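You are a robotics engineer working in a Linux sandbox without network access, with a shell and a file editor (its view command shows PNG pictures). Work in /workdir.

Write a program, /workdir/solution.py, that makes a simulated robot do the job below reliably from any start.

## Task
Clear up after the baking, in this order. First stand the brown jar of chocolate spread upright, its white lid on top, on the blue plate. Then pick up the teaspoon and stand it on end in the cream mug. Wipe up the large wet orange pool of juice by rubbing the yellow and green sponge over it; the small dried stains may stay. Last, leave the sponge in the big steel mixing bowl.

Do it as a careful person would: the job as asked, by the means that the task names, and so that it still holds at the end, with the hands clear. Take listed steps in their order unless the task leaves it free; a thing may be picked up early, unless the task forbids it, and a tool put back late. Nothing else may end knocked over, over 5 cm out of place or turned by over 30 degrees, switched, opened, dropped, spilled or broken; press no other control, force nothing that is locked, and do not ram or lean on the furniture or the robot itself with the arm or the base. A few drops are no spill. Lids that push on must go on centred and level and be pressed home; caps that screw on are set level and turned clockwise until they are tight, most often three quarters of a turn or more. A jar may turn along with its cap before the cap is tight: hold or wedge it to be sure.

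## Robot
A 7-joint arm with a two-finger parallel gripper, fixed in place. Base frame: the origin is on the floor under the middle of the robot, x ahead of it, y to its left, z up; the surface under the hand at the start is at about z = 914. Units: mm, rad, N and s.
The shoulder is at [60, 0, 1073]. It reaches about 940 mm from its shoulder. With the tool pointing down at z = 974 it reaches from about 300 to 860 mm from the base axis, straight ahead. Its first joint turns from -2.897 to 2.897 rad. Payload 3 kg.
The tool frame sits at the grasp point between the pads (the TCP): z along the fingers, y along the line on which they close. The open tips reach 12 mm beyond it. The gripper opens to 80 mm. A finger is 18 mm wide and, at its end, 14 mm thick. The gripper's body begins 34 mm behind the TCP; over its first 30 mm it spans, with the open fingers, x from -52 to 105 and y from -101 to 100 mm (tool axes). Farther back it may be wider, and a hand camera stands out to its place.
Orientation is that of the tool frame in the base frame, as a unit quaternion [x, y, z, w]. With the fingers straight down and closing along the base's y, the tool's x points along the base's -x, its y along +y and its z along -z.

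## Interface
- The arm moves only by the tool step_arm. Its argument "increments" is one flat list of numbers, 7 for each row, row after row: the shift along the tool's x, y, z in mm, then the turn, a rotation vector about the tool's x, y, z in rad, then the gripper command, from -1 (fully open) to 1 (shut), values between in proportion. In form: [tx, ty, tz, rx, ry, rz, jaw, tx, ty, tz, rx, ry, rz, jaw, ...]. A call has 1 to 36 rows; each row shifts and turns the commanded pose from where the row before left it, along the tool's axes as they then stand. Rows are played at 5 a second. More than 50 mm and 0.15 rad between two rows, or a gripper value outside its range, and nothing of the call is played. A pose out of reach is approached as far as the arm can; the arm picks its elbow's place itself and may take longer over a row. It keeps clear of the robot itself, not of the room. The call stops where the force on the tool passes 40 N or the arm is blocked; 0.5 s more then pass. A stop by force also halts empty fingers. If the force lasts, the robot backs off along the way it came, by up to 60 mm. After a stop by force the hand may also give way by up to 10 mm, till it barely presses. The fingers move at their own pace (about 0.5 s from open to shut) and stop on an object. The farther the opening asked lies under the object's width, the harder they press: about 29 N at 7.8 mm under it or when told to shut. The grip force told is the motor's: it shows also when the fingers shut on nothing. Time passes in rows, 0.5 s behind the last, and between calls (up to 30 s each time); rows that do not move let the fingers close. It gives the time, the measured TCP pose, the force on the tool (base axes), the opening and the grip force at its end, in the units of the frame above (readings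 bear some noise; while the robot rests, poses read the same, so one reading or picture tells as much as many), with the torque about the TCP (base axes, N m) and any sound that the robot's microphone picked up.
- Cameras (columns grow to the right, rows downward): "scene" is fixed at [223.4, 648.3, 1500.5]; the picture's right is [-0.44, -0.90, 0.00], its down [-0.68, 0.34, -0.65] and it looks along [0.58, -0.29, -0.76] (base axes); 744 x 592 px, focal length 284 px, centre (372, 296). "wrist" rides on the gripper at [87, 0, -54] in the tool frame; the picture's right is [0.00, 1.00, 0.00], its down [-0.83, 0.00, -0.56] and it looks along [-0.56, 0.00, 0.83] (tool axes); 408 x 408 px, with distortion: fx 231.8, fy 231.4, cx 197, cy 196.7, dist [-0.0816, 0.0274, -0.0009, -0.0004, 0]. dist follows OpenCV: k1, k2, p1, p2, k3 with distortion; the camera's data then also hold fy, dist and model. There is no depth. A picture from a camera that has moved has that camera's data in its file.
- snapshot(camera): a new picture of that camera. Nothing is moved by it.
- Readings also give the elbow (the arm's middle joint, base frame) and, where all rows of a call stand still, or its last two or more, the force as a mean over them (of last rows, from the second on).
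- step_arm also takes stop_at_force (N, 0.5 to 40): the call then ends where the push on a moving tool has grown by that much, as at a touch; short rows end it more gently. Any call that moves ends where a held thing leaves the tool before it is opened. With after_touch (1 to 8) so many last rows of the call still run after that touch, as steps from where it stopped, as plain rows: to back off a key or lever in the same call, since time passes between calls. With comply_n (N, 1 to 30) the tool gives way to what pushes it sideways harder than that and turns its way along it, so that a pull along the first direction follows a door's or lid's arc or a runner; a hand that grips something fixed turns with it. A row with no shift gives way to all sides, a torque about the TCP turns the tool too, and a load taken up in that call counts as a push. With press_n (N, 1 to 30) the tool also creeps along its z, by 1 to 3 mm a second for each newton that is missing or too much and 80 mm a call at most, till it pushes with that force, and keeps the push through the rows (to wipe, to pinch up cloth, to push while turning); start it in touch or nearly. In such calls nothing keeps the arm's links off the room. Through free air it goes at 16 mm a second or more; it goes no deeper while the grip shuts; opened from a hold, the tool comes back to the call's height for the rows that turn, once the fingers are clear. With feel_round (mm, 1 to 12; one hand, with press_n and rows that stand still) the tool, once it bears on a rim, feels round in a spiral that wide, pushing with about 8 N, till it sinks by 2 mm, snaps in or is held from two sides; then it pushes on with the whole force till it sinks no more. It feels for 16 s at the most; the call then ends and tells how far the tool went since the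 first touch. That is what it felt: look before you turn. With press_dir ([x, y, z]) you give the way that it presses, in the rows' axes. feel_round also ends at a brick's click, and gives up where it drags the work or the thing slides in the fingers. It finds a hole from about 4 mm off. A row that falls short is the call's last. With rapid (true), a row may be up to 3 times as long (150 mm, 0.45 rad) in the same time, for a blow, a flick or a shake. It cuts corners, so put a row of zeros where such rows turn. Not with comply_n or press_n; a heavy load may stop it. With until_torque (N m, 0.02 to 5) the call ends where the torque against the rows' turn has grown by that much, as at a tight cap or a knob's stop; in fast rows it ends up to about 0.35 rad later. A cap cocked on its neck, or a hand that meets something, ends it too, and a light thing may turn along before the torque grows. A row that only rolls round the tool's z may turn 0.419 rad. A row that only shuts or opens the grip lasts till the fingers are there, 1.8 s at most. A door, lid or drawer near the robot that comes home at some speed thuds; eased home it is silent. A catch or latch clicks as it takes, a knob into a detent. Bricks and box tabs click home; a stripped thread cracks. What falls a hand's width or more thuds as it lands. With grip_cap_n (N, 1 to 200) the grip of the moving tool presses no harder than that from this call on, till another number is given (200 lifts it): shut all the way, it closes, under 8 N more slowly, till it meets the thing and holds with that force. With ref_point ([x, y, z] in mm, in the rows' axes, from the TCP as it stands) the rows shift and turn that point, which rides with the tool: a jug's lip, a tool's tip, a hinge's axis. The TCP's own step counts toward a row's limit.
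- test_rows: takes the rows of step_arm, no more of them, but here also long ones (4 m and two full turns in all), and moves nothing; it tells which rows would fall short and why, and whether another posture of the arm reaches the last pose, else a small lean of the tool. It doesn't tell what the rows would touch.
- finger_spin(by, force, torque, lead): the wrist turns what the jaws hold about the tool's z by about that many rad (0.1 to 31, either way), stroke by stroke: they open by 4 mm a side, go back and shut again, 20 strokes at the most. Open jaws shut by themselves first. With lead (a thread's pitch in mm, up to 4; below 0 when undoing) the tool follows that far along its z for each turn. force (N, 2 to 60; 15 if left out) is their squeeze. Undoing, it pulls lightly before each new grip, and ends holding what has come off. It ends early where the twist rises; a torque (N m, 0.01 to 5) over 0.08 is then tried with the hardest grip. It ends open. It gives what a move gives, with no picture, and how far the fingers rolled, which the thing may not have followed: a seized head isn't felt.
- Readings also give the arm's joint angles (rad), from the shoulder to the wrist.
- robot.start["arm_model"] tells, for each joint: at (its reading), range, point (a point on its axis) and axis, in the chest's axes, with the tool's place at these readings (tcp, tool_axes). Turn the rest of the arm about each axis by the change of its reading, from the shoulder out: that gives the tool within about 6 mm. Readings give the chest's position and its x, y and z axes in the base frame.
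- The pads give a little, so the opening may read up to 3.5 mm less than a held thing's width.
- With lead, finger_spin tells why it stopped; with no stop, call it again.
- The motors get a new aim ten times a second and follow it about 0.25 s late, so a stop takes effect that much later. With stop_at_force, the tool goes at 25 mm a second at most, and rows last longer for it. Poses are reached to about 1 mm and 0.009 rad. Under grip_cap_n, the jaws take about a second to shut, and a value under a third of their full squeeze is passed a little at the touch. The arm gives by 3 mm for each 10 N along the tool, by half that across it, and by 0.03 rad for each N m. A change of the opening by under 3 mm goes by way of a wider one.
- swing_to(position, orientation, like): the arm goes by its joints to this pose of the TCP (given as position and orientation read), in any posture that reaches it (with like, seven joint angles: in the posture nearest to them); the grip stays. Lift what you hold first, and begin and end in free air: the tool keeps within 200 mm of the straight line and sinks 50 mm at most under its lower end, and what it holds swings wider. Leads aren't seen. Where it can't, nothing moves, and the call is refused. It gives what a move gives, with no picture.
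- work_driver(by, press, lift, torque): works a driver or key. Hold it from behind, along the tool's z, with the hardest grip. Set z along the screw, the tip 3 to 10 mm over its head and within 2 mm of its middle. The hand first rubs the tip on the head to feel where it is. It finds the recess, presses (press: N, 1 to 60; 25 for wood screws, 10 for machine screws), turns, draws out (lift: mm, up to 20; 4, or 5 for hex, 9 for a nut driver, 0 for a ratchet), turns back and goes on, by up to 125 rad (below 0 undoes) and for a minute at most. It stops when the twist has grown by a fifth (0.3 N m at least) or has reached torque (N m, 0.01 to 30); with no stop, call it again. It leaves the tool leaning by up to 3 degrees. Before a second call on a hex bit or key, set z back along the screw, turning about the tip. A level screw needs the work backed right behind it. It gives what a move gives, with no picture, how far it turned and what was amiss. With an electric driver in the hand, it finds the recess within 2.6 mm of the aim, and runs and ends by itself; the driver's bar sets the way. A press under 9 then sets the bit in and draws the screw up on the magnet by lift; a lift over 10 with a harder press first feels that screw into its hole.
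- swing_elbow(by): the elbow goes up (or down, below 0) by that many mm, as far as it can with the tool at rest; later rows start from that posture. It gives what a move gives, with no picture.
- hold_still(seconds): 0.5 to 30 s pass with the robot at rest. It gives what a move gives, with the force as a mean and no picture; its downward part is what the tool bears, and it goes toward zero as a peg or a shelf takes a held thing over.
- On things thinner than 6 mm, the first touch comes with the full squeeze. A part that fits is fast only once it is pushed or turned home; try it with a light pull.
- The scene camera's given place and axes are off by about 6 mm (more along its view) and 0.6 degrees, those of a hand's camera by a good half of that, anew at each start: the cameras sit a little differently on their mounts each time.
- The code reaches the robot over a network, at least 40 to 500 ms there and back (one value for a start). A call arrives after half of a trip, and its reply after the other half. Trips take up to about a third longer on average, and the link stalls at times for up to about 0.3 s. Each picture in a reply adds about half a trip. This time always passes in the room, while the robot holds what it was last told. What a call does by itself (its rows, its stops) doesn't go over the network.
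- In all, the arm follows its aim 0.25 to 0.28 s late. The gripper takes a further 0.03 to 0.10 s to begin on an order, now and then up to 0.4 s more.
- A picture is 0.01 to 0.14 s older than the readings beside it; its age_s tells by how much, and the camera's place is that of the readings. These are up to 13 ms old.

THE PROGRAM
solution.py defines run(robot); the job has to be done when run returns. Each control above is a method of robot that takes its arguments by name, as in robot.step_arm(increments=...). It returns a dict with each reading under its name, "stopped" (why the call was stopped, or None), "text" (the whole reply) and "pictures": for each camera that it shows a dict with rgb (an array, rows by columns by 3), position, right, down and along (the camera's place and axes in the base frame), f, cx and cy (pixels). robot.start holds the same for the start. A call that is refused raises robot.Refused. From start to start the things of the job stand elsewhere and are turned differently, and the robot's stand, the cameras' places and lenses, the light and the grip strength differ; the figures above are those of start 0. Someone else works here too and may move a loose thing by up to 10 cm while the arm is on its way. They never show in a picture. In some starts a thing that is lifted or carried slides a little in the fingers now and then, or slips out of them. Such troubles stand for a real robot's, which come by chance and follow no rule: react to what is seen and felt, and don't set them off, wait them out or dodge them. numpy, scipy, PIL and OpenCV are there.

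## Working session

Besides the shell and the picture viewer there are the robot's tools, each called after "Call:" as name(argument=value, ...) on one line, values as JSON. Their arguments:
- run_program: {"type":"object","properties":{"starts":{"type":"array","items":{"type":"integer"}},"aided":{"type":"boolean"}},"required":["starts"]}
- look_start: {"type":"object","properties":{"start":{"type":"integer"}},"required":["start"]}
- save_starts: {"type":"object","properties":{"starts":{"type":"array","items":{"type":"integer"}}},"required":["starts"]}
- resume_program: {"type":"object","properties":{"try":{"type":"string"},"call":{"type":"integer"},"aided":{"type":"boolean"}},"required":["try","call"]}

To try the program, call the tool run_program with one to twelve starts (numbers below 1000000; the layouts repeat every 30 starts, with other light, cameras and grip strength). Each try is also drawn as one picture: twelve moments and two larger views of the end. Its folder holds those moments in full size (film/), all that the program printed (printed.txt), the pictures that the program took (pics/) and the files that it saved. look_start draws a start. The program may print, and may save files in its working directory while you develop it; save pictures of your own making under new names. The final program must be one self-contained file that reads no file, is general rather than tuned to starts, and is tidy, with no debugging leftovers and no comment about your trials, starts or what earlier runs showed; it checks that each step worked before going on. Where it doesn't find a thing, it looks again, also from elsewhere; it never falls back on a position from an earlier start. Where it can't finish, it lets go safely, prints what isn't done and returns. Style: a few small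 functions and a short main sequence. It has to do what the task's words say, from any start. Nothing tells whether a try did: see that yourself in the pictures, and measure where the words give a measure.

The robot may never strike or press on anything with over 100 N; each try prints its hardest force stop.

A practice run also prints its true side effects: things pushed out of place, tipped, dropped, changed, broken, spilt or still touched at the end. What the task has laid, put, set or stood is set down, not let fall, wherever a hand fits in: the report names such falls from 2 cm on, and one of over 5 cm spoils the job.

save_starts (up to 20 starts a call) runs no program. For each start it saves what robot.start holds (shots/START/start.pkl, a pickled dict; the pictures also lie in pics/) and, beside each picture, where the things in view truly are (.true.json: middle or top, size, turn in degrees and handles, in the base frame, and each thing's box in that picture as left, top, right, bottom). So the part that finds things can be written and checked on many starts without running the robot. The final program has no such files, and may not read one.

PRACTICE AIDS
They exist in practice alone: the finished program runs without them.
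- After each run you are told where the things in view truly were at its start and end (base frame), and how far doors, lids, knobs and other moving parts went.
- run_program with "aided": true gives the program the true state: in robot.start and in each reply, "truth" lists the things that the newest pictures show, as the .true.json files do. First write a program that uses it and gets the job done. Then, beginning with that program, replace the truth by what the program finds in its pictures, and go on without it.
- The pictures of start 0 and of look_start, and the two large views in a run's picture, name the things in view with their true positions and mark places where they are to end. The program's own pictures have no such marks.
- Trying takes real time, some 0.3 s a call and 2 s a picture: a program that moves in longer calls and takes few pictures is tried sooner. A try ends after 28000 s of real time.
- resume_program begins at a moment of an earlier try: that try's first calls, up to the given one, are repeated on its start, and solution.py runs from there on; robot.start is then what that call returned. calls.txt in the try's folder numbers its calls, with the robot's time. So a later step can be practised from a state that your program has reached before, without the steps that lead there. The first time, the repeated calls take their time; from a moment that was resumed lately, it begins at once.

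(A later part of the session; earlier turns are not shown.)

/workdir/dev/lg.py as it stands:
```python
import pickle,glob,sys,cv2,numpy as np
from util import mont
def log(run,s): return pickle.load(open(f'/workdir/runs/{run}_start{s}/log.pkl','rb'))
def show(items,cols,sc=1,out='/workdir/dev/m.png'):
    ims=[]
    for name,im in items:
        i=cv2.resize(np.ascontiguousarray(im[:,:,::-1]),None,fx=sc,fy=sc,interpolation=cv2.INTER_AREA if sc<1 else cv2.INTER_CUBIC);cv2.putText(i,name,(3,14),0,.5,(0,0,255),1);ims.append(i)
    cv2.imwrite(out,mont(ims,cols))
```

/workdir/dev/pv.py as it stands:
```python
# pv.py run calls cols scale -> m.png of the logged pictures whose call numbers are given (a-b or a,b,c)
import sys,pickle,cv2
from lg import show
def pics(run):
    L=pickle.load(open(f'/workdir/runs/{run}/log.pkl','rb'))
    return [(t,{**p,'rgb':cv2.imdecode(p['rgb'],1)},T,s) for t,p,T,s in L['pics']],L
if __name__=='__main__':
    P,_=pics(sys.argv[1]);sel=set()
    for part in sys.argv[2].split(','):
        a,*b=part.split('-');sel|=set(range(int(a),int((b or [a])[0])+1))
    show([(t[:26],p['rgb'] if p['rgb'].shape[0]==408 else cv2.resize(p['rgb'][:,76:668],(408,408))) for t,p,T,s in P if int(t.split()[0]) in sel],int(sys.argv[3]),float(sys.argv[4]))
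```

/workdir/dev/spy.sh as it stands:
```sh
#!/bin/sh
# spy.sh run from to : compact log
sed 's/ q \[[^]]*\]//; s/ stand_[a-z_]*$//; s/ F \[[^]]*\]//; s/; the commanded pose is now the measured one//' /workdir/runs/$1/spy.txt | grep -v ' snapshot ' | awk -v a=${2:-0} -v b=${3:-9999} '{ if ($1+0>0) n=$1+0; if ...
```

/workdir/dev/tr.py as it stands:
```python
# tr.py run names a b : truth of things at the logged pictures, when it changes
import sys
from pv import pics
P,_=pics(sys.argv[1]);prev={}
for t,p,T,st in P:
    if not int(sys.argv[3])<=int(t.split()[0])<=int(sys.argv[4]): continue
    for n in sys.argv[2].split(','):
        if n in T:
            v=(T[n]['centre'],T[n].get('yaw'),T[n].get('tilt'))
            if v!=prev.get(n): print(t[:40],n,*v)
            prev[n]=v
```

```bash
cd /workdir && for r in runs/0{08,09,10,11,12,13,14}_*; do n=$(grep -c "^[0-9].*held thing left" $r/spy.txt 2>/dev/null); if [ "$n" != "0" ] && [ -n "$n" ]; then echo "$r: "; grep -B1 "^[0-9].*held thing left" $r/spy.txt | grep -v '^--' | sed 's/ q \[[^]]*\]//; s/ F \[[^]]*\]//; s/; the commanded pose is now the measured one//; s/the held thing left the tool/LEFT/' | cut -c1-140; fi; done; ls runs | wc -l
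```

```text
runs/008_start101: 
18 step_ 25.4 [488, 177, 1019] w 73.4 19.6 @ grip grip_jar stand_jar_on_plate
19 step_ 27.4 [487, 176, 1150] w 0.1 14.6 stopped in row 6: LEFT @ move back_out grip_jar stand_jar_on_plate
144 step_ 226.2 [370, 542, 929] w 6.9 20.0 @ grip grip_spoon stand_spoon_in_mug
145 step_ 228.3 [369, 542, 1025] w 0.0 15.7 stopped in row 7: LEFT @ move back_out grip_spoon stand_spoon_in_mug
193 step_ 317.0 [371, 550, 926] w 6.9 19.8 @ grip grip_spoon stand_spoon_in_mug
194 step_ 319.4 [371, 550, 1039] w 0.0 13.5 stopped in row 7: LEFT @ move back_out grip_spoon stand_spoon_in_mug
runs/009_start102: 
18 step_ 23.6 [416, 177, 1018] w 72.6 24.9 @ grip grip_jar stand_jar_on_plate
19 step_ 25.5 [415, 177, 1144] w 0.0 19.6 stopped in row 6: LEFT @ move back_out grip_jar stand_jar_on_plate
runs/009_start104: 
108 step_ 187.1 [693, 97, 935] w 80.0 0.1 @ feel hold_sponge wipe_pool
109 step_ 188.9 [692, 97, 936] w 37.4 7.8 stopped in row 3: LEFT @ grip hold_sponge wipe_pool
runs/009_start105: 
115 step_ 199.2 [460, 576, 936] w 80.2 0.0 stops so far: 1, the hardest at 40 N @ feel hold_sponge wipe_pool
116 step_ 201.2 [461, 576, 937] w 37.1 7.8 stops so far: 1, the hardest at 40 N stopped in row 3: LEFT @ grip hold_sponge wipe_pool
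runs/009_start106: 
112 step_ 215.1 [321, 706, 936] w 80.0 0.0 @ feel hold_sponge wipe_pool
113 step_ 216.9 [320, 706, 936] w 40.3 7.4 stopped in row 3: LEFT @ grip hold_sponge wipe_pool
runs/010_start110: 
123 step_ 188.8 [334, 601, 1038] w 6.6 36.8 @ move back_out lift grip_spoon stand_spoon_in_mug
124 step_ 190.7 [304, 536, 1158] w 0.0 28.9 heard: thud stopped in row 7: LEFT @ move travel find lower_spoon stand_spoon_in_mug
runs/010_start114: 
97 step_ 167.1 [508, 210, 936] w 79.4 0.1 @ feel hold_sponge wipe_pool
98 step_ 168.9 [508, 210, 936] w 39.2 7.4 stopped in row 3: LEFT @ grip hold_sponge wipe_pool
runs/010_start116: 
375 step_ 609.3 [371, 384, 936] w 79.7 0.1 @ feel hold_sponge wipe_pool
376 step_ 610.7 [371, 386, 937] w 38.5 8.1 stopped in row 3: LEFT @ grip hold_sponge wipe_pool
377 step_ 611.9 [371, 386, 937] w 38.5 7.6 stopped in row 3: LEFT @ grip hold_sponge wipe_pool
378 step_ 613.1 [371, 384, 983] w 38.5 7.6 stopped in row 4: LEFT @ move back_out lift hold_sponge wipe_pool
   # TROUBLE the arm stopped on its way (stopped in row 4: LEFT)
379 step_ 614.4 [371, 386, 972] w 38.5 7.2 stopped in row 4: LEFT @ feel let_go
392 step_ 631.6 [373, 386, 937] w 36.1 8.1 @ grip hold_sponge wipe_pool
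393 step_ 634.0 [374, 386, 1045] w 38.7 7.8 stopped in row 6: LEFT @ move back_out lift hold_sponge wipe_pool
   # TROUBLE the arm stopped on its way (stopped in row 6: LEFT)
394 step_ 635.2 [373, 386, 1037] w 38.9 6.8 stopped in row 4: LEFT @ feel let_go
406 step_ 650.2 [378, 394, 936] w 80.1 0.0 @ feel hold_sponge wipe_pool
407 step_ 651.7 [377, 394, 937] w 39.0 7.4 stopped in row 3: LEFT @ grip hold_sponge wipe_pool
409 step_ 655.7 [377, 394, 1046] w 36.8 8.5 @ move back_out lift hold_sponge wipe_pool
410 step_ 658.1 [336, 343, 1214] w 38.5 7.8 stopped in row 7: LEFT @ move travel rub wipe_pool
   # TROUBLE the arm stopped on its way (stopped in row 7: LEFT)
411 step_ 659.2 [338, 344, 1211] w 38.9 7.3 stopped in row 3: LEFT @ move travel let_go
   # TROUBLE the arm stopped on its way (stopped in row 3: LEFT)
412 step_ 660.7 [336, 342, 1212] w 38.9 7.2 stopped in row 3: LEFT @ move travel rub wipe_pool
   # TROUBLE the arm stopped on its way (stopped in row 3: LEFT)
413 step_ 661.9 [338, 343, 1211] w 39.0 7.4 stopped in row 4: LEFT @ move travel let_go
   # TROUBLE the arm stopped on its way (stopped in row 4: LEFT)
414 step_ 663.1 [338, 343, 1212] w 39.0 7.4 stopped in row 2: LEFT @ move travel rub wipe_pool
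   # TROUBLE the arm stopped on its way (stopped in row 2: LEFT)
415 step_ 664.4 [342, 348, 1205] w 39.0 7.3 stopped in row 4: LEFT @ move travel let_go
   # TROUBLE the arm stopped on its way (stopped in row 4: LEFT)
416 step_ 665.5 [341, 348, 1208] w 39.0 6.7 stopped in row 2: LEFT @ move travel rub wipe_pool
   # TROUBLE the arm stopped on its way (stopped in row 2: LEFT)
417 step_ 666.7 [343, 349, 1205] w 39.0 7.2 stopped in row 4: LEFT @ move travel let_go
   # TROUBLE the arm stopped on its way (stopped in row 4: LEFT)
418 step_ 667.9 [342, 349, 1206] w 39.0 7.2 stopped in row 2: LEFT @ move travel rub wipe_pool
   # TROUBLE the arm stopped on its way (stopped in row 2: LEFT)
419 step_ 669.0 [342, 350, 1207] w 39.0 7.5 stopped in row 3: LEFT @ move travel let_go
   # TROUBLE the arm stopped on its way (stopped in row 3: LEFT)
420 step_ 670.3 [342, 349, 1205] w 39.0 7.8 stopped in row 3: LEFT @ move travel rub wipe_pool
   # TROUBLE the arm stopped on its way (stopped in row 3: LEFT)
421 step_ 671.6 [345, 354, 1201] w 39.0 7.4 stopped in row 4: LEFT @ move travel let_go
   # TROUBLE the arm stopped on its way (stopped in row 4: LEFT)
422 step_ 672.8 [345, 353, 1202] w 39.0 7.9 stopped in row 2: LEFT @ move travel rub wipe_pool
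   # TROUBLE the arm stopped on its way (stopped in row 2: LEFT)
423 step_ 674.0 [346, 354, 1201] w 39.0 7.9 stopped in row 4: LEFT @ move travel let_go
   # TROUBLE the arm stopped on its way (stopped in row 4: LEFT)
424 step_ 675.1 [345, 354, 1202] w 39.0 7.3 stopped in row 2: LEFT @ move travel rub wipe_pool
   # TROUBLE the arm stopped on its way (stopped in row 2: LEFT)
425 step_ 676.3 [347, 357, 1200] w 39.0 7.9 stopped in row 4: LEFT @ move travel let_go
   # TROUBLE the arm stopped on its way (stopped in row 4: LEFT)
426 step_ 677.6 [346, 356, 1200] w 39.0 7.4 stopped in row 3: LEFT @ move travel rub wipe_pool
   # TROUBLE the arm stopped on its way (stopped in row 3: LEFT)
427 step_ 679.0 [354, 366, 1189] w 39.0 7.5 stopped in row 5: LEFT @ move travel let_go
   # TROUBLE the arm stopped on its way (stopped in row 5: LEFT)
428 step_ 680.2 [353, 365, 1190] w 39.0 7.4 stopped in row 2: LEFT @ move travel rub wipe_pool
   # TROUBLE the arm stopped on its way (stopped in row 2: LEFT)
429 step_ 681.4 [354, 367, 1187] w 39.0 7.6 stopped in row 4: LEFT @ move travel let_go
runs/010_start117: 
91 step_ 145.5 [388, 506, 938] w 79.9 0.0 @ feel hold_sponge wipe_pool
92 step_ 146.9 [388, 506, 938] w 40.5 6.2 stopped in row 3: LEFT @ grip hold_sponge wipe_pool
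93 step_ 147.8 [388, 506, 938] w 41.0 5.6 stopped in row 2: LEFT @ grip hold_sponge wipe_pool
94 step_ 148.7 [388, 506, 942] w 33.9 9.3 stopped in row 2: LEFT @ move back_out lift hold_sponge wipe_pool
   # TROUBLE the arm stopped on its way (stopped in row 2: LEFT)
95 step_ 149.6 [387, 506, 939] w 41.0 6.4 stopped in row 2: LEFT @ feel let_go
112 step_ 176.8 [387, 507, 937] w 36.9 8.9 @ grip hold_sponge wipe_pool
113 step_ 178.2 [386, 506, 993] w 40.5 6.0 stopped in row 5: LEFT @ move back_out lift hold_sponge wipe_pool
runs/010_start39: 
131 step_ 203.4 [369, 534, 937] w 80.0 0.0 @ feel hold_sponge wipe_pool
132 step_ 204.9 [370, 534, 936] w 37.3 8.3 stopped in row 3: LEFT @ grip hold_sponge wipe_pool
198 step_ 350.6 [365, 525, 937] w 79.7 0.0 @ feel hold_sponge wipe_pool
199 step_ 352.1 [364, 525, 938] w 40.5 6.9 stopped in row 3: LEFT @ grip hold_sponge wipe_pool
runs/013_start127: 
18 step_ 21.7 [522, 141, 1019] w 73.0 22.2 @ grip grip_jar stand_jar_on_plate
19 step_ 23.9 [522, 141, 1157] w 0.0 17.8 stopped in row 6: LEFT @ move back_out grip_jar stand_jar_on_plate
39 step_ 52.9 [525, 129, 1019] w 73.1 22.4 @ grip grip_jar stand_jar_on_plate
40 step_ 54.9 [524, 128, 1151] w 0.1 15.9 stopped in row 6: LEFT @ move back_out grip_jar stand_jar_on_plate
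runs/014_start132: 
90 step_ 145.4 [288, 366, 1222] w 7.4 38.0 @ move travel find lower_spoon stand_spoon_in_mug
91 swing 148.7 [294, 361, 1224] w 0.0 29.4 heard: thud stopped: LEFT @ swing travel find lower_spoon stand_spoon_in_mug
149 step_ 242.8 [415, 578, 1040] w 7.0 37.6 @ move back_out lift grip_spoon stand_spoon_in_mug
150 step_ 246.3 [303, 394, 1203] w 0.0 29.3 heard: thud stopped in row 14: LEFT @ move travel find lower_spoon stand_spoon_in_mug
runs/014_start133: 
18 step_ 26.4 [488, 177, 1019] w 73.1 21.4 @ grip grip_jar stand_jar_on_plate
19 step_ 28.8 [489, 177, 1158] w 0.1 15.7 stopped in row 6: LEFT @ move back_out grip_jar stand_jar_on_plate
81 step_ 139.5 [485, 508, 929] w 7.6 21.0 @ grip grip_spoon stand_spoon_in_mug
82 step_ 141.9 [483, 508, 1032] w 0.0 16.7 stopped in row 7: LEFT @ move back_out lift grip_spoon stand_spoon_in_mug
runs/014_start136: 
91 step_ 179.5 [58, 677, 1038] w 6.7 30.8 @ move back_out lift grip_spoon stand_spoon_in_mug
92 step_ 185.2 [367, 573, 1211] w 0.0 22.3 heard: thud stopped in row 23: LEFT @ move travel find lower_spoon stand_spoon_in_mug
156 step_ 314.1 [28, 676, 1039] w 0.0 24.3 @ move back_out lift grip_spoon stand_spoon_in_mug
157 step_ 315.2 [28, 676, 1040] w 0.0 24.2 stopped in row 1: LEFT @ move travel find lower_spoon stand_spoon_in_mug
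runs/014_start139: 
108 step_ 198.7 [50, 650, 1040] w 7.0 25.5 @ move back_out lift grip_spoon stand_spoon_in_mug
109 step_ 201.7 [52, 518, 1168] w 0.0 19.3 heard: thud stopped in row 12: LEFT @ move travel find lower_spoon stand_spoon_in_mug
runs/014_start140: 
108 step_ 183.8 [-107, 638, 929] w 7.5 35.3 @ grip grip_spoon stand_spoon_in_mug
109 step_ 186.4 [-107, 638, 1040] w 0.3 27.2 stopped in row 7: LEFT @ move back_out lift grip_spoon stand_spoon_in_mug
69
```

```bash
cd /workdir/dev && python3 pv.py 014_start132 155-165 3 1.0
```

```text
(no output)
```

View /workdir/dev/m.png

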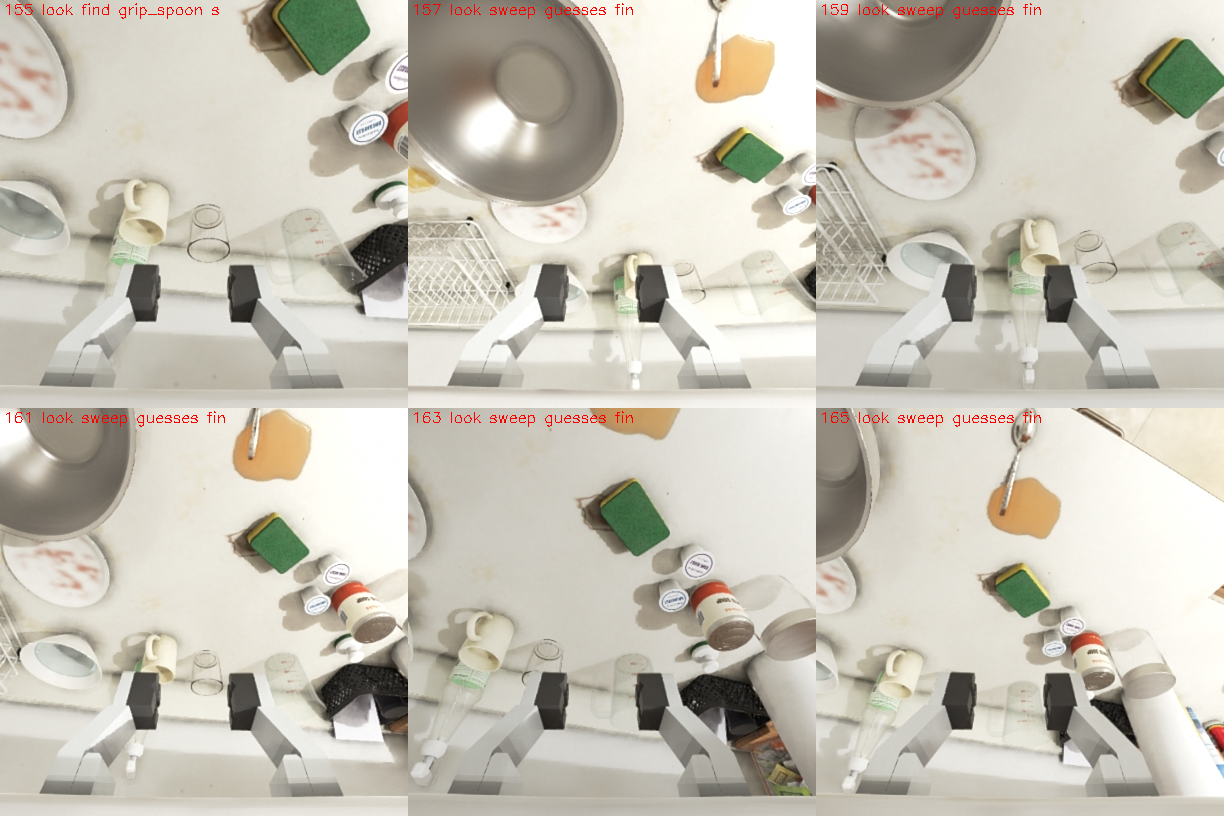

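```bash
cd /workdir && sh dev/spy.sh 014_start139 108 215 | grep -v "feel reach_for\|grip grip_spoon" | cut -c1-150; cd dev; python3 tr.py 014_start139 "teaspoon" 0 400;  python3 tr.py 014_start139 "mug" 0 400
```

```text
108 step_ 198.7 [50, 650, 1040] w 7.0 25.5 @ move back_out lift grip_spoon
109 step_ 201.7 [52, 518, 1168] w 0.0 19.3 heard: thud stopped in row 12: the held thing left the tool @ move travel find lower_spoon
   # TROUBLE the arm stopped on its way (stopped in row 12: the held thing left the tool)
110 step_ 203.1 [52, 521, 1167] w 29.7 0.1 @ grip release let_go
111 step_ 204.9 [53, 430, 1223] w 29.7 0.1 @ move travel find grip_spoon
112 swing 207.9 [81, 429, 1224] w 29.7 0.0 @ swing travel find grip_spoon
113 step_ 210.0 [89, 591, 1214] w 29.7 0.1 @ move travel find grip_spoon
   # locate spoon n=1 [ -0.98 693.93   4.57] score 0.54 err 6
115 step_ 212.2 [6, 609, 1215] w 29.7 0.1 @ move travel find grip_spoon
   # locate spoon n=1 [ -1.98 695.43   4.6 ] score 0.62 err 5
   # locate sponge n=1 [193.   544.     0.89] score 0.22 err 31
   # grips_to_stand 0 
   # grips_to_shift 26 (array([  1.16, 723.25, 927.  ,   4.6 ,   0.  ]), 35, 36.0)
117 step_ 214.8 [6, 609, 1215] w 36.0 0.0 @ grip reach_for grip_spoon
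118 step_ 218.8 [0, 724, 1037] w 36.0 0.0 @ move travel reach_for grip_spoon
   # locate spoon n=1 [ -4.48 697.93   4.63] score 0.64 err 4
   # match spoon off [-1.5  4.5] score 0.46
124 step_ 227.7 [0, 725, 930] w 36.0 0.0 @ feel touch_down grip_spoon
125 step_ 229.7 [-1, 726, 926] w 36.0 0.0 TOUCH @ feel touch_down grip_spoon
129 step_ 236.1 [-2, 726, 1038] w 7.1 26.2 @ move back_out lift grip_spoon
   # way_to_lay_spoon [ 56.02 655.63 927.     6.28   0.  ]
130 step_ 240.3 [48, 428, 1221] w 7.1 26.1 @ move travel shift_spoon
131 swing 243.6 [58, 430, 1224] w 6.9 26.3 @ swing travel shift_spoon
132 step_ 246.7 [55, 656, 1038] w 6.9 26.4 @ move travel shift_spoon
133 step_ 248.7 [56, 656, 1006] w 6.9 26.3 @ feel shift_spoon
134 step_ 250.7 [56, 655, 976] w 6.9 25.7 @ feel shift_spoon
135 step_ 252.5 [57, 655, 951] w 6.9 25.5 @ feel shift_spoon
136 step_ 254.3 [56, 655, 931] w 6.9 26.3 @ feel touch_down shift_spoon
137 step_ 256.3 [56, 656, 926] w 6.9 26.0 TOUCH @ feel touch_down shift_spoon
138 step_ 257.4 [56, 656, 928] w 6.9 25.2 @ move release shift_spoon
139 step_ 259.0 [56, 656, 928] w 36.1 0.1 @ grip release shift_spoon
140 step_ 261.2 [56, 656, 1038] w 36.1 0.0 @ move back_out shift_spoon
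141 step_ 264.4 [56, 429, 1222] w 36.1 0.1 @ move travel find grip_spoon
142 swing 267.5 [76, 429, 1224] w 36.1 0.1 @ swing travel find grip_spoon
143 step_ 269.4 [81, 595, 1214] w 36.1 0.1 @ move travel find grip_spoon
   # locate spoon n=1 [ 82.52 655.43   6.26] score 0.69 err 2
   # locate sponge n=1 [224.   541.5    2.57] score 0.87 err 0
   # grips_to_stand 6 (array([ 40.53, 656.4 , 929.93,   6.26,   0.55]), 86, 36.0)
145 step_ 272.5 [82, 595, 1214] w 36.1 0.0 @ grip reach_for grip_spoon
146 step_ 274.5 [76, 430, 1222] w 36.1 0.0 @ move travel reach_for grip_spoon
147 swing 277.5 [48, 430, 1224] w 36.1 0.0 @ swing travel reach_for grip_spoon
148 step_ 280.9 [43, 656, 1040] w 36.1 0.0 @ move travel reach_for grip_spoon
   # locate spoon n=1 [ 84.02 657.93   0.  ] score 0.60 err 2
   # match spoon off [-3.   4.5] score 0.49
154 step_ 289.8 [42, 659, 933] w 36.1 0.0 @ feel touch_down grip_spoon
155 step_ 291.7 [42, 659, 929] w 36.2 0.0 TOUCH @ feel touch_down grip_spoon
159 step_ 298.2 [41, 658, 1039] w 8.1 26.2 @ move back_out lift grip_spoon
160 step_ 301.8 [50, 428, 1223] w 8.1 26.4 @ move travel find lower_spoon
161 swing 304.9 [295, 360, 1224] w 8.1 26.0 @ swing travel find lower_spoon
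162 step_ 307.1 [407, 536, 1212] w 8.1 26.3 @ move travel find lower_spoon
   # locate mug n=1 [617.02 623.93   0.  ] score 0.54 err 3
164 step_ 308.6 [426, 558, 1216] w 8.1 25.9 @ move travel find lower_spoon
   # locate mug n=1 [617.02 623.93   0.  ] score 0.56 err 3
   # fit_held_spoon side 0 tip [81.64  1.61 76.95] was [90.81 -0.   66.16] true [88.28  2.53 70.04] score 0.76
   # spoon_stands merit 7.5 [ 612.19  616.1  1032.82    3.98   -0.9 ]
166 step_ 311.0 [593, 594, 1176] w 8.1 26.3 @ move lower_spoon
168 step_ 312.7 [612, 616, 1145] w 8.1 25.9 @ move lower_spoon
   # fit_held_spoon side 0 tip [84.25  1.07 73.55] was [81.64  1.61 76.95] true [90.49  0.57 69.1 ] score 0.70
170 step_ 316.4 [613, 615, 1089] w 8.1 26.9 @ feel lower_spoon
   # match mug off [-3.   4.5] score 0.43
172 step_ 321.9 [611, 615, 1033] w 8.1 26.1 TOUCH @ feel lower_spoon
173 step_ 323.4 [612, 615, 1033] w 30.3 0.0 @ grip
174 step_ 325.2 [574, 576, 1076] w 30.3 0.1 @ move
175 step_ 326.4 [573, 575, 1138] w 30.3 0.1 @ move
176 step_ 330.2 [501, 492, 1214] w 30.3 0.0 @ move travel find spoon_in_mug
   # locate mug n=1 [561.02 571.93   0.  ] score 0.50 err 74
178 step_ 331.6 [478, 477, 1214] w 30.3 0.1 @ move travel find spoon_in_mug
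   # locate mug n=1 [557.02 569.43   0.  ] score 0.48 err 79
180 step_ 333.6 [399, 543, 1213] w 30.3 0.1 @ move travel find spoon_in_mug
   # locate mug n=1 [617.02 623.93   0.  ] score 0.53 err 3
182 step_ 335.0 [426, 559, 1215] w 30.3 0.0 @ move travel find spoon_in_mug
   # locate mug n=1 [617.02 623.93   0.  ] score 0.54 err 3
   # handle_score score 0.24
   # TROUBLE the spoon's handle is not seen over the mug
184 step_ 336.9 [426, 558, 1214] w 30.3 0.0 @ grip release let_go
185 step_ 339.1 [574, 425, 1201] w 30.3 0.0 @ move travel find spoon_in_mug
   # locate mug n=1 [617.02 626.43   0.  ] score 0.52 err 5
187 step_ 341.3 [469, 520, 1216] w 30.3 0.0 @ move travel find spoon_in_mug
   # locate mug n=1 [556.02 583.93   0.  ] score 0.49 err 70
189 step_ 342.7 [441, 513, 1214] w 30.3 0.0 @ move travel find spoon_in_mug
   # locate mug n=1 [553.52 582.93   0.  ] score 0.48 err 73
   # handle_score score 0.82
191 step_ 345.3 [299, 423, 1212] w 30.3 0.1 @ move travel find wipe_pool
   # locate pool n=1 [297.52 422.93   0.  ] score 0.75 
   # wet_spots area 7836
193 step_ 347.6 [223, 537, 1213] w 30.3 0.1 @ move travel find hold_sponge wipe_pool
   # locate sponge n=1 [224.   541.5    2.57] score 0.93 err 0
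   # sponge_grips 12 (array([224.  , 541.5 , 936.  ,   5.71,   0.  ]), 7)
195 step_ 349.6 [224, 538, 1214] w 16.1 0.0 @ grip hold_sponge wipe_pool
   # sponge_shift [-36.47 -26.36   0.  ]
196 step_ 356.3 [223, 541, 1026] w 16.1 0.0 @ move travel rub hold_sponge wipe_pool
197 step_ 359.3 [225, 542, 971] w 16.1 0.1 @ feel rub hold_sponge wipe_pool
198 step_ 361.6 [225, 542, 957] w 16.1 0.0 TOUCH @ feel rub hold_sponge wipe_pool
199 step_ 362.9 [188, 515, 956] w 16.1 0.1 @ rub hold_sponge wipe_pool
200 step_ 364.5 [186, 515, 1014] w 16.1 0.0 @ move rub hold_sponge wipe_pool
201 step_ 367.5 [187, 516, 1213] w 16.1 0.1 @ move travel find hold_sponge wipe_pool
   # locate sponge n=1 [190.03 515.14   2.57] score 0.93 err 1
   # sponge_grips 12 (array([190.03, 515.14, 936.  ,   5.71,   0.  ]), 36)
203 step_ 369.5 [187, 515, 1214] w 80.0 0.1 @ grip reach_for hold_sponge wipe_pool
204 step_ 371.3 [164, 416, 1223] w 80.0 0.1 @ move travel reach_for hold_sponge wipe_pool
205 swing 373.8 [165, 417, 1224] w 80.0 0.1 @ swing travel reach_for hold_sponge wipe_pool
206 step_ 376.2 [190, 515, 1044] w 80.0 0.1 @ move travel reach_for hold_sponge wipe_pool
   # locate sponge n=1 [188.53 516.64   2.57] score 0.93 err 2
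   # match sponge off [ 0.  -1.5] score 0.85
212 step_ 385.0 [188, 517, 936] w 80.0 0.0 @ feel hold_sponge wipe_pool
213 step_ 388.6 [188, 517, 935] w 41.7 6.8 @ grip hold_sponge wipe_pool
214 step_ 390.6 [189, 517, 1045] w 35.6 8.5 @ move back_out lift hold_sponge wipe_pool
215 step_ 394.9 [317, 360, 1003] w 34.4 9.2 @ move travel rub wipe_pool
1 guesses find stand_jar_on_plate teaspoon [430.0, 560.0, 921.0] 6.0 0
57 look reach_for grip_spoon stand_spoon teaspoon [513.0, 532.0, 921.0] 0.0 13
93 look find grip_spoon stand_spoon_in_m teaspoon [88.0, 646.0, 921.0] -5.0 13
114 look find grip_spoon stand_spoon_in_ teaspoon [-7.0, 695.0, 922.0] -93.0 176
144 look find grip_spoon stand_spoon_in_ teaspoon [84.0, 656.0, 922.0] 0.0 176
163 look find lower_spoon stand_spoon_in teaspoon [394.0, 517.0, 1177.0] -123.0 129
165 look find lower_spoon stand_spoon_in teaspoon [415.0, 543.0, 1177.0] -124.0 123
167 look lower_spoon stand_spoon_in_mug teaspoon [594.0, 595.0, 1132.0] -129.0 95
169 look lower_spoon stand_spoon_in_mug teaspoon [614.0, 618.0, 1101.0] -129.0 95
171 look lower_spoon stand_spoon_in_mug teaspoon [614.0, 616.0, 1047.0] -129.0 95
177 look find spoon_in_mug stand_spoon_i teaspoon [597.0, 601.0, 988.0] 45.0 76
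1 guesses find stand_jar_on_plate mug [595.0, 608.0, 961.0] -159.0 0
93 look find grip_spoon stand_spoon_in_m mug [596.0, 622.0, 961.0] -178.0 0
```

```bash
cd /workdir && grep -v snapshot runs/014_start139/spy.txt | sed 's/ q \[[^]]*\]//; s/ stand_[a-z_]*$//' | awk '{ if ($1+0>0) n=$1+0; if (n>=48 && n<=93) print }' | cut -c1-140; cd dev; python3 pv.py 014_start139 55-92,163,177,181,186,188,190 4 0.75
```

```text
49 step_ 80.4 [394, 500, 1214] F [-0.1, -0.7, 0.2] w 36.4 0.0 @ grip reach_for grip_spoon
50 step_ 82.5 [299, 357, 1224] F [0.2, -0.4, 0.8] w 36.4 0.0 @ move travel reach_for grip_spoon
51 swing 86.5 [281, 369, 1224] F [-0.6, 0.3, 0.0] w 36.4 0.1 @ swing travel reach_for grip_spoon
52 step_ 89.3 [392, 558, 1038] F [-1.0, 0.2, -0.4] w 36.4 0.0 @ move travel reach_for grip_spoon
   # locate spoon n=1 [432.52 559.93   0.1 ] score 0.62 err 3
54 step_ 92.2 [391, 554, 1011] F [-1.2, -0.3, 0.4] w 36.4 0.0 @ feel reach_for grip_spoon
55 step_ 94.2 [390, 555, 979] F [-0.5, -0.7, 0.6] w 36.4 0.0 @ feel reach_for grip_spoon
56 step_ 96.0 [391, 556, 955] F [-0.2, -0.2, 0.5] w 36.4 0.0 @ feel reach_for grip_spoon
   # match spoon off [-7.5  7.5] score 0.08
   # TROUBLE the spoon is no longer under the hand
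58 step_ 97.8 [391, 556, 955] F [0.0, 0.3, 0.0] w 36.4 0.1 @ grip release let_go
59 step_ 99.6 [390, 555, 1039] F [0.4, 0.6, -0.4] w 36.4 0.0 @ move back_out let_go
60 step_ 102.6 [279, 369, 1223] F [0.1, -2.0, 1.0] w 36.4 0.0 @ move travel find grip_spoon
61 swing 106.5 [299, 358, 1224] F [0.2, -0.1, 0.6] w 36.4 0.0 @ swing travel find grip_spoon
62 step_ 108.5 [394, 501, 1213] F [0.1, 0.5, 0.4] w 36.4 0.0 @ move travel find grip_spoon
   # locate spoon n=1 [513.52 529.93   0.03] score 0.80 err 2
64 step_ 110.7 [457, 464, 1210] F [0.6, -0.1, 0.1] w 36.4 0.1 @ move travel find grip_spoon
   # locate spoon n=1 [515.02 529.93   0.03] score 0.80 err 3
   # locate sponge n=1 [264.   527.5    2.56] score 0.18 err 42
   # grips_to_stand 0 
   # grips_to_shift 12 (array([459.05, 528.25, 927.  ,   3.52,   0.  ]), 14, 39.675)
66 step_ 114.0 [457, 464, 1210] F [-0.1, 0.3, -0.1] w 39.5 0.1 @ grip reach_for grip_spoon
67 step_ 118.2 [458, 528, 1037] F [-0.2, 0.4, 0.1] w 39.5 0.1 @ move travel reach_for grip_spoon
   # locate spoon n=1 [510.02 530.93   0.03] score 0.74 err 3
69 step_ 121.0 [456, 529, 1007] F [-0.3, 0.0, -0.1] w 39.5 0.1 @ feel reach_for grip_spoon
70 step_ 123.0 [455, 530, 977] F [0.1, 0.0, 0.0] w 39.5 0.1 @ feel reach_for grip_spoon
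71 step_ 124.8 [455, 529, 953] F [-0.3, -0.8, -0.9] w 39.5 0.0 @ feel reach_for grip_spoon
   # match spoon off [-3.   1.5] score 0.39
73 step_ 127.1 [454, 529, 932] F [0.2, -0.8, -0.1] w 39.5 0.1 @ feel touch_down grip_spoon
74 step_ 129.0 [455, 529, 926] F [0.8, 0.1, 0.0] w 39.5 0.0 TOUCH @ feel touch_down grip_spoon
75 step_ 130.4 [455, 529, 926] F [0.3, -0.1, 0.7] w 29.5 0.0 @ grip grip_spoon
76 step_ 132.0 [454, 529, 926] F [0.5, 0.2, -0.7] w 19.5 0.0 @ grip grip_spoon
77 step_ 133.5 [455, 530, 926] F [0.3, 0.3, -0.4] w 2.2 25.8 @ grip grip_spoon
78 step_ 135.7 [454, 530, 1036] F [-0.5, 0.3, -0.4] w 2.2 26.1 @ move back_out lift grip_spoon
   # way_to_lay_spoon [ 28.02 655.84 927.     3.13   0.  ]
79 step_ 140.0 [317, 345, 1224] F [-0.9, -0.9, -0.8] w 2.2 26.0 @ move travel shift_spoon
80 swing 142.5 [48, 430, 1224] F [-0.6, 0.1, -1.2] w 2.2 25.8 @ swing travel shift_spoon
81 step_ 145.5 [28, 655, 1036] F [-0.8, -0.4, -0.2] w 2.2 26.3 @ move travel shift_spoon
82 step_ 147.4 [29, 656, 1007] F [0.6, 0.1, 0.1] w 2.2 26.2 @ feel shift_spoon
83 step_ 149.5 [28, 656, 978] F [-0.6, -0.3, 0.5] w 2.2 26.2 @ feel shift_spoon
84 step_ 151.3 [28, 656, 952] F [0.5, -0.2, 0.0] w 2.2 26.5 @ feel shift_spoon
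85 step_ 153.2 [27, 656, 931] F [0.6, 0.5, -0.4] w 2.2 26.1 @ feel touch_down shift_spoon
86 step_ 155.1 [28, 656, 926] F [-0.4, 0.0, 0.4] w 2.2 26.2 TOUCH @ feel touch_down shift_spoon
87 step_ 156.1 [29, 655, 928] F [-0.1, -0.1, 0.1] w 2.2 26.0 @ move release shift_spoon
88 step_ 157.7 [28, 656, 928] F [-0.3, 0.9, 0.3] w 36.1 0.1 @ grip release shift_spoon
89 step_ 159.7 [27, 656, 1036] F [0.7, 0.1, -0.5] w 36.1 0.0 @ move back_out shift_spoon
90 step_ 163.4 [47, 432, 1224] F [-0.1, -0.1, -0.9] w 36.1 0.0 @ move travel find grip_spoon
91 swing 167.4 [76, 430, 1224] F [1.0, -0.6, -0.2] w 36.1 0.0 @ swing travel find grip_spoon
92 step_ 169.4 [82, 594, 1214] F [0.1, 0.3, -0.1] w 36.1 0.1 @ move travel find grip_spoon
   # locate spoon n=1 [ 91.52 645.43   6.23] score 0.74 err 4
   # locate sponge n=1 [224.   541.5    2.57] score 0.87 err 0
   # grips_to_stand 6 (array([ 49.58, 647.66, 929.93,   6.23,   0.55]), 83, 36.0)
```

View /workdir/dev/m.png

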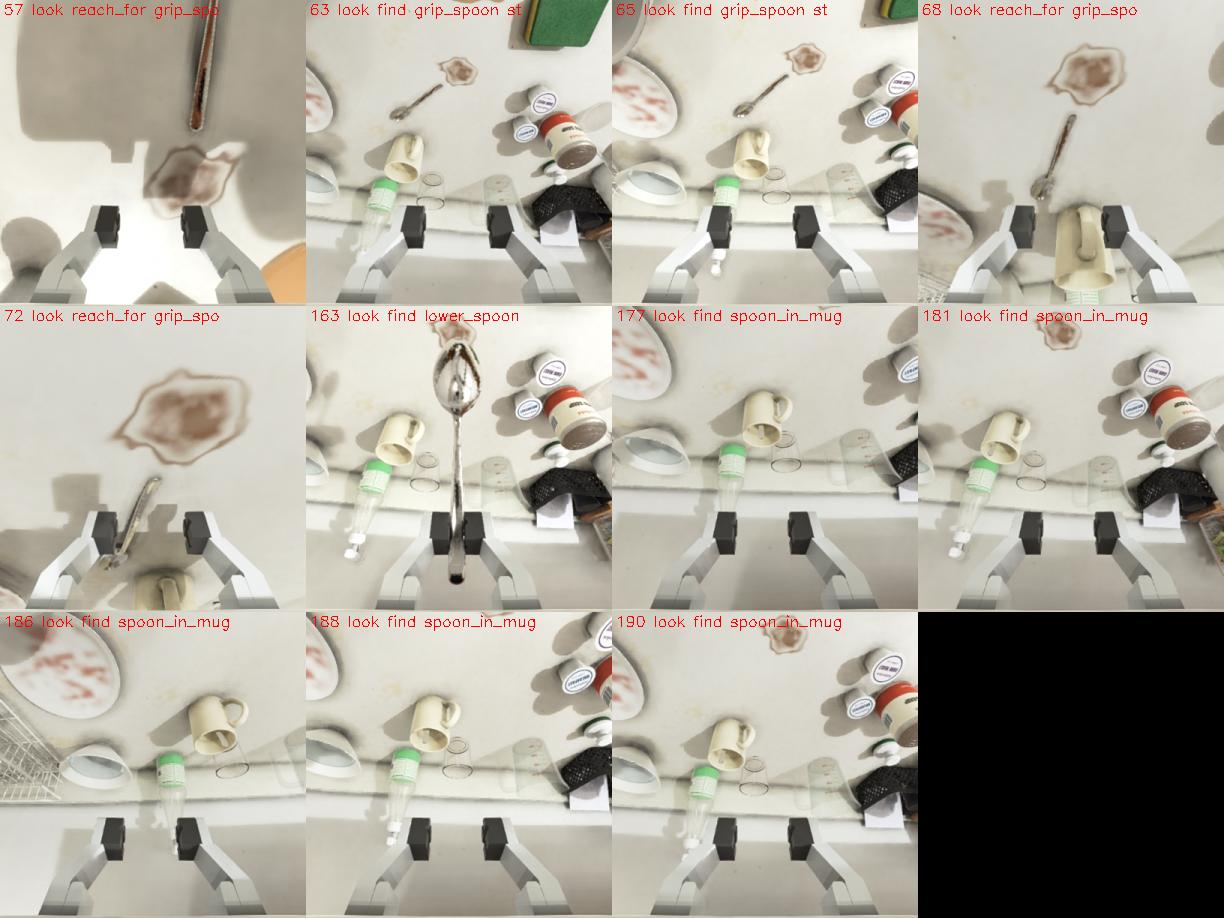

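```bash
cd /workdir && for r in runs/01{0,1,3,4}_*; do z=$(grep "TOUCH @ feel stand_jar" $r/spy.txt | head -1 | sed 's/.*\[\([-0-9]*\), \([-0-9]*\), \([0-9]*\)\] F.* w \([0-9.]* [0-9.]*\) .*/\3 w \4/'); t=$(grep "fit_held_spoon" $r/spy.txt | head -1 | sed 's/.*side \([-0-9]*\) tip.*was \(\[[^]]*\]\) true \(\[[^]]*\]\).*/\1 \2 \3/'); echo "$(basename $r) $z $t"; done
```

```text
010_start101 1020 w 73.4 20.3 1 [99.83 -0.   51.5 ] [99.03 14.3  52.51]
010_start109 1021 w 72.8 35.9 0 [99.83 -0.   51.5 ] [98.41  2.28 46.2 ]
010_start110 1022 w 73.0 36.4 0 [79.88  0.   79.02] [78.42 -3.5  77.83]
010_start111 1020 w 73.0 28.9 0 [90.81 -0.   66.16] [89.87 -4.21 64.34]
010_start112  
010_start113 1026 w 72.8 28.7 0 [90.81 -0.   66.16] [92.17 -3.58 67.57]
010_start114 1020 w 73.4 21.4 0 [92.46 -0.   48.38] [95.33 -1.91 47.45]
010_start115  
010_start116 1021 w 73.2 31.4 
010_start117 1018 w 73.1 32.9 0 [99.83  0.   51.5 ] [97.09 -4.63 52.85]
010_start118 1019 w 72.3 41.6 0 [90.81 -0.   66.16] [88.97 -0.3  62.45]
010_start39 1022 w 72.8 38.9 0 [90.81  0.   66.16] [91.07  4.7  64.9 ]
011_start112 1021 w 73.4 26.7 0 [99.83 -0.   51.5 ] [100.65   0.84  51.17]
011_start113 1020 w 73.0 29.2 
011_start115 1020 w 72.9 24.0 0 [90.81 -0.   66.16] [88.22  0.48 65.79]
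011_start116 1021 w 73.1 31.4 0 [90.81 -0.   66.16] [92.2   3.42 60.82]
011_start117 1021 w 73.3 32.9 0 [90.81 -0.   66.16] [91.73  0.48 65.79]
011_start118 1021 w 72.2 41.7 0 [90.81 -0.   66.16] [90.17 -0.64 62.39]
011_start39 1023 w 73.1 38.7 0 [90.81 -0.   66.16] [91.34 -2.02 61.88]
013_start113 1021 w 73.3 29.1 0 [99.83  0.   51.5 ] [98.76  5.56 52.18]
013_start119 1023 w 73.0 33.8 0 [90.81 -0.   66.16] [79.24 -2.58 70.54]
013_start120 1022 w 72.2 26.5 0 [90.81 -0.   66.16] [85.44 -0.64 72.02]
013_start121 1022 w 73.2 34.7 0 [90.81 -0.   66.16] [88.57 -0.99 66.29]
013_start122 1021 w 73.1 37.9 0 [92.46 -0.   48.38] [93.28 -3.47 46.51]
013_start123 1022 w 73.2 32.5 0 [90.81 -0.   66.16] [88.59  2.32 65.52]
013_start124 1020 w 73.0 43.6 0 [99.83 -0.   51.5 ] [102.1   -3.3   48.43]
013_start125 1020 w 72.6 29.0 0 [79.88 -0.   79.02] [79.13  5.02 74.61]
013_start126 1022 w 72.2 23.9 0 [90.81  0.   66.16] [93.08 -1.75 63.46]
013_start127 1020 w 73.6 21.7 0 [90.81 -0.   66.16] [88.19  2.43 63.74]
013_start128 1021 w 73.6 25.9 0 [90.81  0.   66.16] [88.63  0.19 65.01]
013_start129 1022 w 73.0 32.7 0 [90.81 -0.   66.16] [92.1  -1.41 62.4 ]
014_start129 1022 w 73.0 33.0 0 [90.81 -0.   66.16] [90.84 -0.47 64.05]
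014_start130 1024 w 72.2 30.2 0 [79.88 -0.   79.02] [79.27 -6.61 78.74]
014_start131 1022 w 73.0 35.9 0 [90.81 -0.   66.16] [91.97 -0.25 64.28]
014_start132 1022 w 72.2 38.7 
014_start133 1022 w 72.8 20.7 0 [99.83  0.   51.5 ] [98.08 -0.6  51.16]
014_start134 1021 w 72.9 36.6 0 [92.46 -0.   48.38] [91.84  1.52 45.42]
014_start135 1021 w 72.7 34.7 0 [99.83  0.   51.5 ] [95.31 -2.52 54.53]
014_start136 1021 w 73.0 30.9 0 [79.88 -0.   79.02] [77.68 -2.9  81.57]
014_start137 1021 w 73.1 26.5 0 [92.46 -0.   48.38] [90.56  2.97 45.77]
014_start138 1021 w 71.9 38.0 0 [90.81 -0.   66.16] [88.86 -1.88 63.25]
014_start139 1021 w 72.8 25.4 0 [90.81 -0.   66.16] [88.28  2.53 70.04]
014_start140 1022 w 73.0 35.1 0 [79.88 -0.   79.02] [77.23 -4.03 75.86]
```

```bash
cd /workdir && for r in runs/01{1,3,4}_*; do echo "$(basename $r) $(grep "TOUCH @ feel lower_spoon" $r/spy.txt | head -1 | sed 's/.*\(\[[-0-9, ]*\]\) F.* q \(\[[^]]*\]\).*/\1 \2/') $(grep "spoon_stands" $r/spy.txt | head -1 | sed 's/.*merit \([-0-9.]*\) .* \([-0-9.]*\) *\]/m \1 lean \2/')"; done; grep -v snapshot runs/014_start135/spy.txt | sed 's/ stand_[a-z_]*$//; s/ F \[[^]]*\]//' | awk '/TOUCH @ feel lower_spoon/{f=1} f{print; n++} n>12{exit}' | cut -c1-200
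```

```text
011_start112 [630, 579, 1033] [0.7, 0.7, 0.1, 1.7, 0.1, -0.5, -0.2] m 12.0 lean -1.19
011_start113  
011_start115 [861, -110, 1030] [-0.1, 0.6, 0.0, 1.7, 0.1, -0.2, -0.1] m 9.8 lean -1.02
011_start116 [525, 545, 1032] [0.9, 0.4, 0.0, 2.1, 0.0, -0.4, -0.0] m 10.4 lean -1.02
011_start117 [628, 548, 1034] [0.8, 0.6, -0.0, 1.8, -0.0, -0.2, 0.0] m 11.7 lean 
011_start118 [430, 563, 1030] [0.9, 0.3, 0.1, 2.3, 0.1, -0.4, -0.1] m 8.6 lean -0.98
011_start39 [562, 571, 1032] [0.9, 0.5, -0.0, 1.9, -0.0, -0.3, 0.0] m 10.5 lean -1.02
013_start113 [180, 868, 1032] [1.4, 0.9, 0.0, 1.3, 0.0, -0.2, -0.0] m 11.1 lean -1.15
013_start119 [529, 537, 1023] [0.8, 0.4, 0.0, 2.1, -0.0, -0.2, 0.0] m 8.1 lean -0.88
013_start120 [538, 603, 1024] [0.9, 0.5, 0.0, 1.9, 0.1, -0.1, -0.1] m 12.0 lean -0.95
013_start121 [551, 521, 1031] [0.8, 0.4, -0.0, 2.1, -0.0, -0.3, 0.0] m 9.4 lean -0.98
013_start122 [841, -49, 1025] [-0.6, 0.6, 0.6, 1.7, -2.2, 0.5, 2.1] m 6.4 lean -1.18
013_start123 [914, -82, 1030] [-0.1, 0.8, 0.0, 1.4, 0.1, -0.1, -0.1] m 10.0 lean -1.02
013_start124 [678, 565, 1034] [0.7, 0.8, -0.0, 1.6, -0.0, -0.3, 0.0] m 11.1 lean -1.15
013_start125 [553, 545, 1028] [0.8, 0.4, -0.0, 2.0, -0.0, -0.1, 0.0] m 8.8 lean -0.87
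013_start126 [679, -96, 1032] [-1.3, 0.3, 1.2, 2.2, -2.1, 0.5, 2.1] m 10.6 lean -1.02
013_start127 [627, 465, 1029] [0.8, 0.4, -0.2, 1.8, -1.9, 0.2, 2.1] m 9.0 lean -1.03
013_start128 [715, 13, 1030] [-0.8, 0.3, 0.9, 2.1, -2.1, 0.4, 2.1] m 9.4 lean -1.02
013_start129 [563, 571, 1032] [0.9, 0.5, -0.0, 1.9, -0.0, -0.3, 0.0] m 12.0 lean -1.02
014_start129 [561, 573, 1032] [0.9, 0.5, -0.0, 1.9, -0.1, -0.3, 0.1] m 9.6 lean -1.02
014_start130 [619, 582, 1032] [0.8, 0.6, 0.0, 1.7, 0.0, -0.0, -0.0] m 11.3 lean -0.87
014_start131 [654, 555, 1033] [0.8, 0.7, -0.0, 1.7, -0.1, -0.2, 0.1] m 12.0 lean -1.02
014_start132  
014_start133 [642, 510, 1031] [0.3, 0.6, 0.5, 1.7, -2.1, 0.4, 2.1] m 10.2 lean -1.15
014_start134 [841, -44, 1022] [-0.1, 0.6, 0.0, 1.8, 0.0, -0.3, -0.0] m 6.5 lean -1.01
014_start135 [612, 571, 1026] [1.6, 1.0, -1.2, 1.7, -0.8, -0.3, 1.6] m 8.7 lean -1.15
014_start136 [582, 696, 1033] [0.9, 0.8, -0.0, 1.3, 0.0, 0.2, -0.0] m 9.9 lean -0.82
014_start137 [841, 77, 1022] [-0.2, 0.6, 0.5, 1.5, 2.0, 0.1, -2.4] m 5.8 lean -1.14
014_start138 [514, 644, 1029] [0.9, 0.6, 0.0, 1.8, 0.0, -0.2, -0.0] m 9.5 lean -0.99
014_start139 [611, 615, 1033] [0.8, 0.7, 0.0, 1.6, 0.0, -0.0, -0.0] m 7.5 lean 
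014_start140 [556, 732, 1026] [1.0, 0.9, 0.0, 1.2, 0.0, 0.2, -0.0] m 8.0 lean -0.88
72 step_ 127.1 [612, 571, 1026] w 7.1 34.5 q [1.6, 1.0, -1.2, 1.7, -0.8, -0.3, 1.6] TOUCH @ feel lower_spoon
73 step_ 128.7 [612, 572, 1027] w 29.8 0.0 q [1.6, 1.0, -1.2, 1.7, -0.8, -0.3, 1.6] @ grip
74 step_ 130.7 [556, 541, 1055] w 29.8 0.0 q [1.8, 0.9, -1.4, 1.9, -0.7, -0.4, 1.6] @ move
75 step_ 132.7 [556, 541, 1114] w 29.8 0.1 q [1.8, 0.7, -1.3, 1.9, -0.9, -0.3, 1.5] @ move
76 step_ 135.0 [421, 394, 1158] w 29.8 0.0 q [2.8, 0.6, -2.3, 2.5, -1.3, -0.2, 1.7] out of reach, approached as far as the arm can: row 7 (row 7: joint 1 at its end (1 is at the shoulder); short @ mov
   # TROUBLE the arm stopped on its way (out of reach)
77 step_ 136.4 [420, 394, 1158] w 29.8 0.1 q [2.8, 0.6, -2.3, 2.5, -1.3, -0.2, 1.7] @ grip release let_go
78 step_ 137.9 [420, 394, 1158] w 29.8 0.1 q [2.8, 0.6, -2.3, 2.5, -1.3, -0.2, 1.7] out of reach, approached as far as the arm can: row 3 (row 3: joint 1 at its end (1 is at the shoulder); short @ mov
   # TROUBLE the arm stopped on its way (out of reach)
79 step_ 139.3 [421, 394, 1158] w 29.8 0.1 q [2.8, 0.6, -2.3, 2.5, -1.3, -0.2, 1.7] @ grip release let_go
80 step_ 140.7 [420, 394, 1159] w 29.8 0.1 q [2.9, 0.6, -2.3, 2.5, -1.3, -0.2, 1.7] out of reach, approached as far as the arm can: row 3 (row 3: joint 1 at its end (1 is at the shoulder); short @ mov
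   # TROUBLE the arm stopped on its way (out of reach)
81 step_ 142.1 [420, 394, 1159] w 29.8 0.0 q [2.9, 0.6, -2.3, 2.5, -1.3, -0.2, 1.7] @ grip release let_go
```

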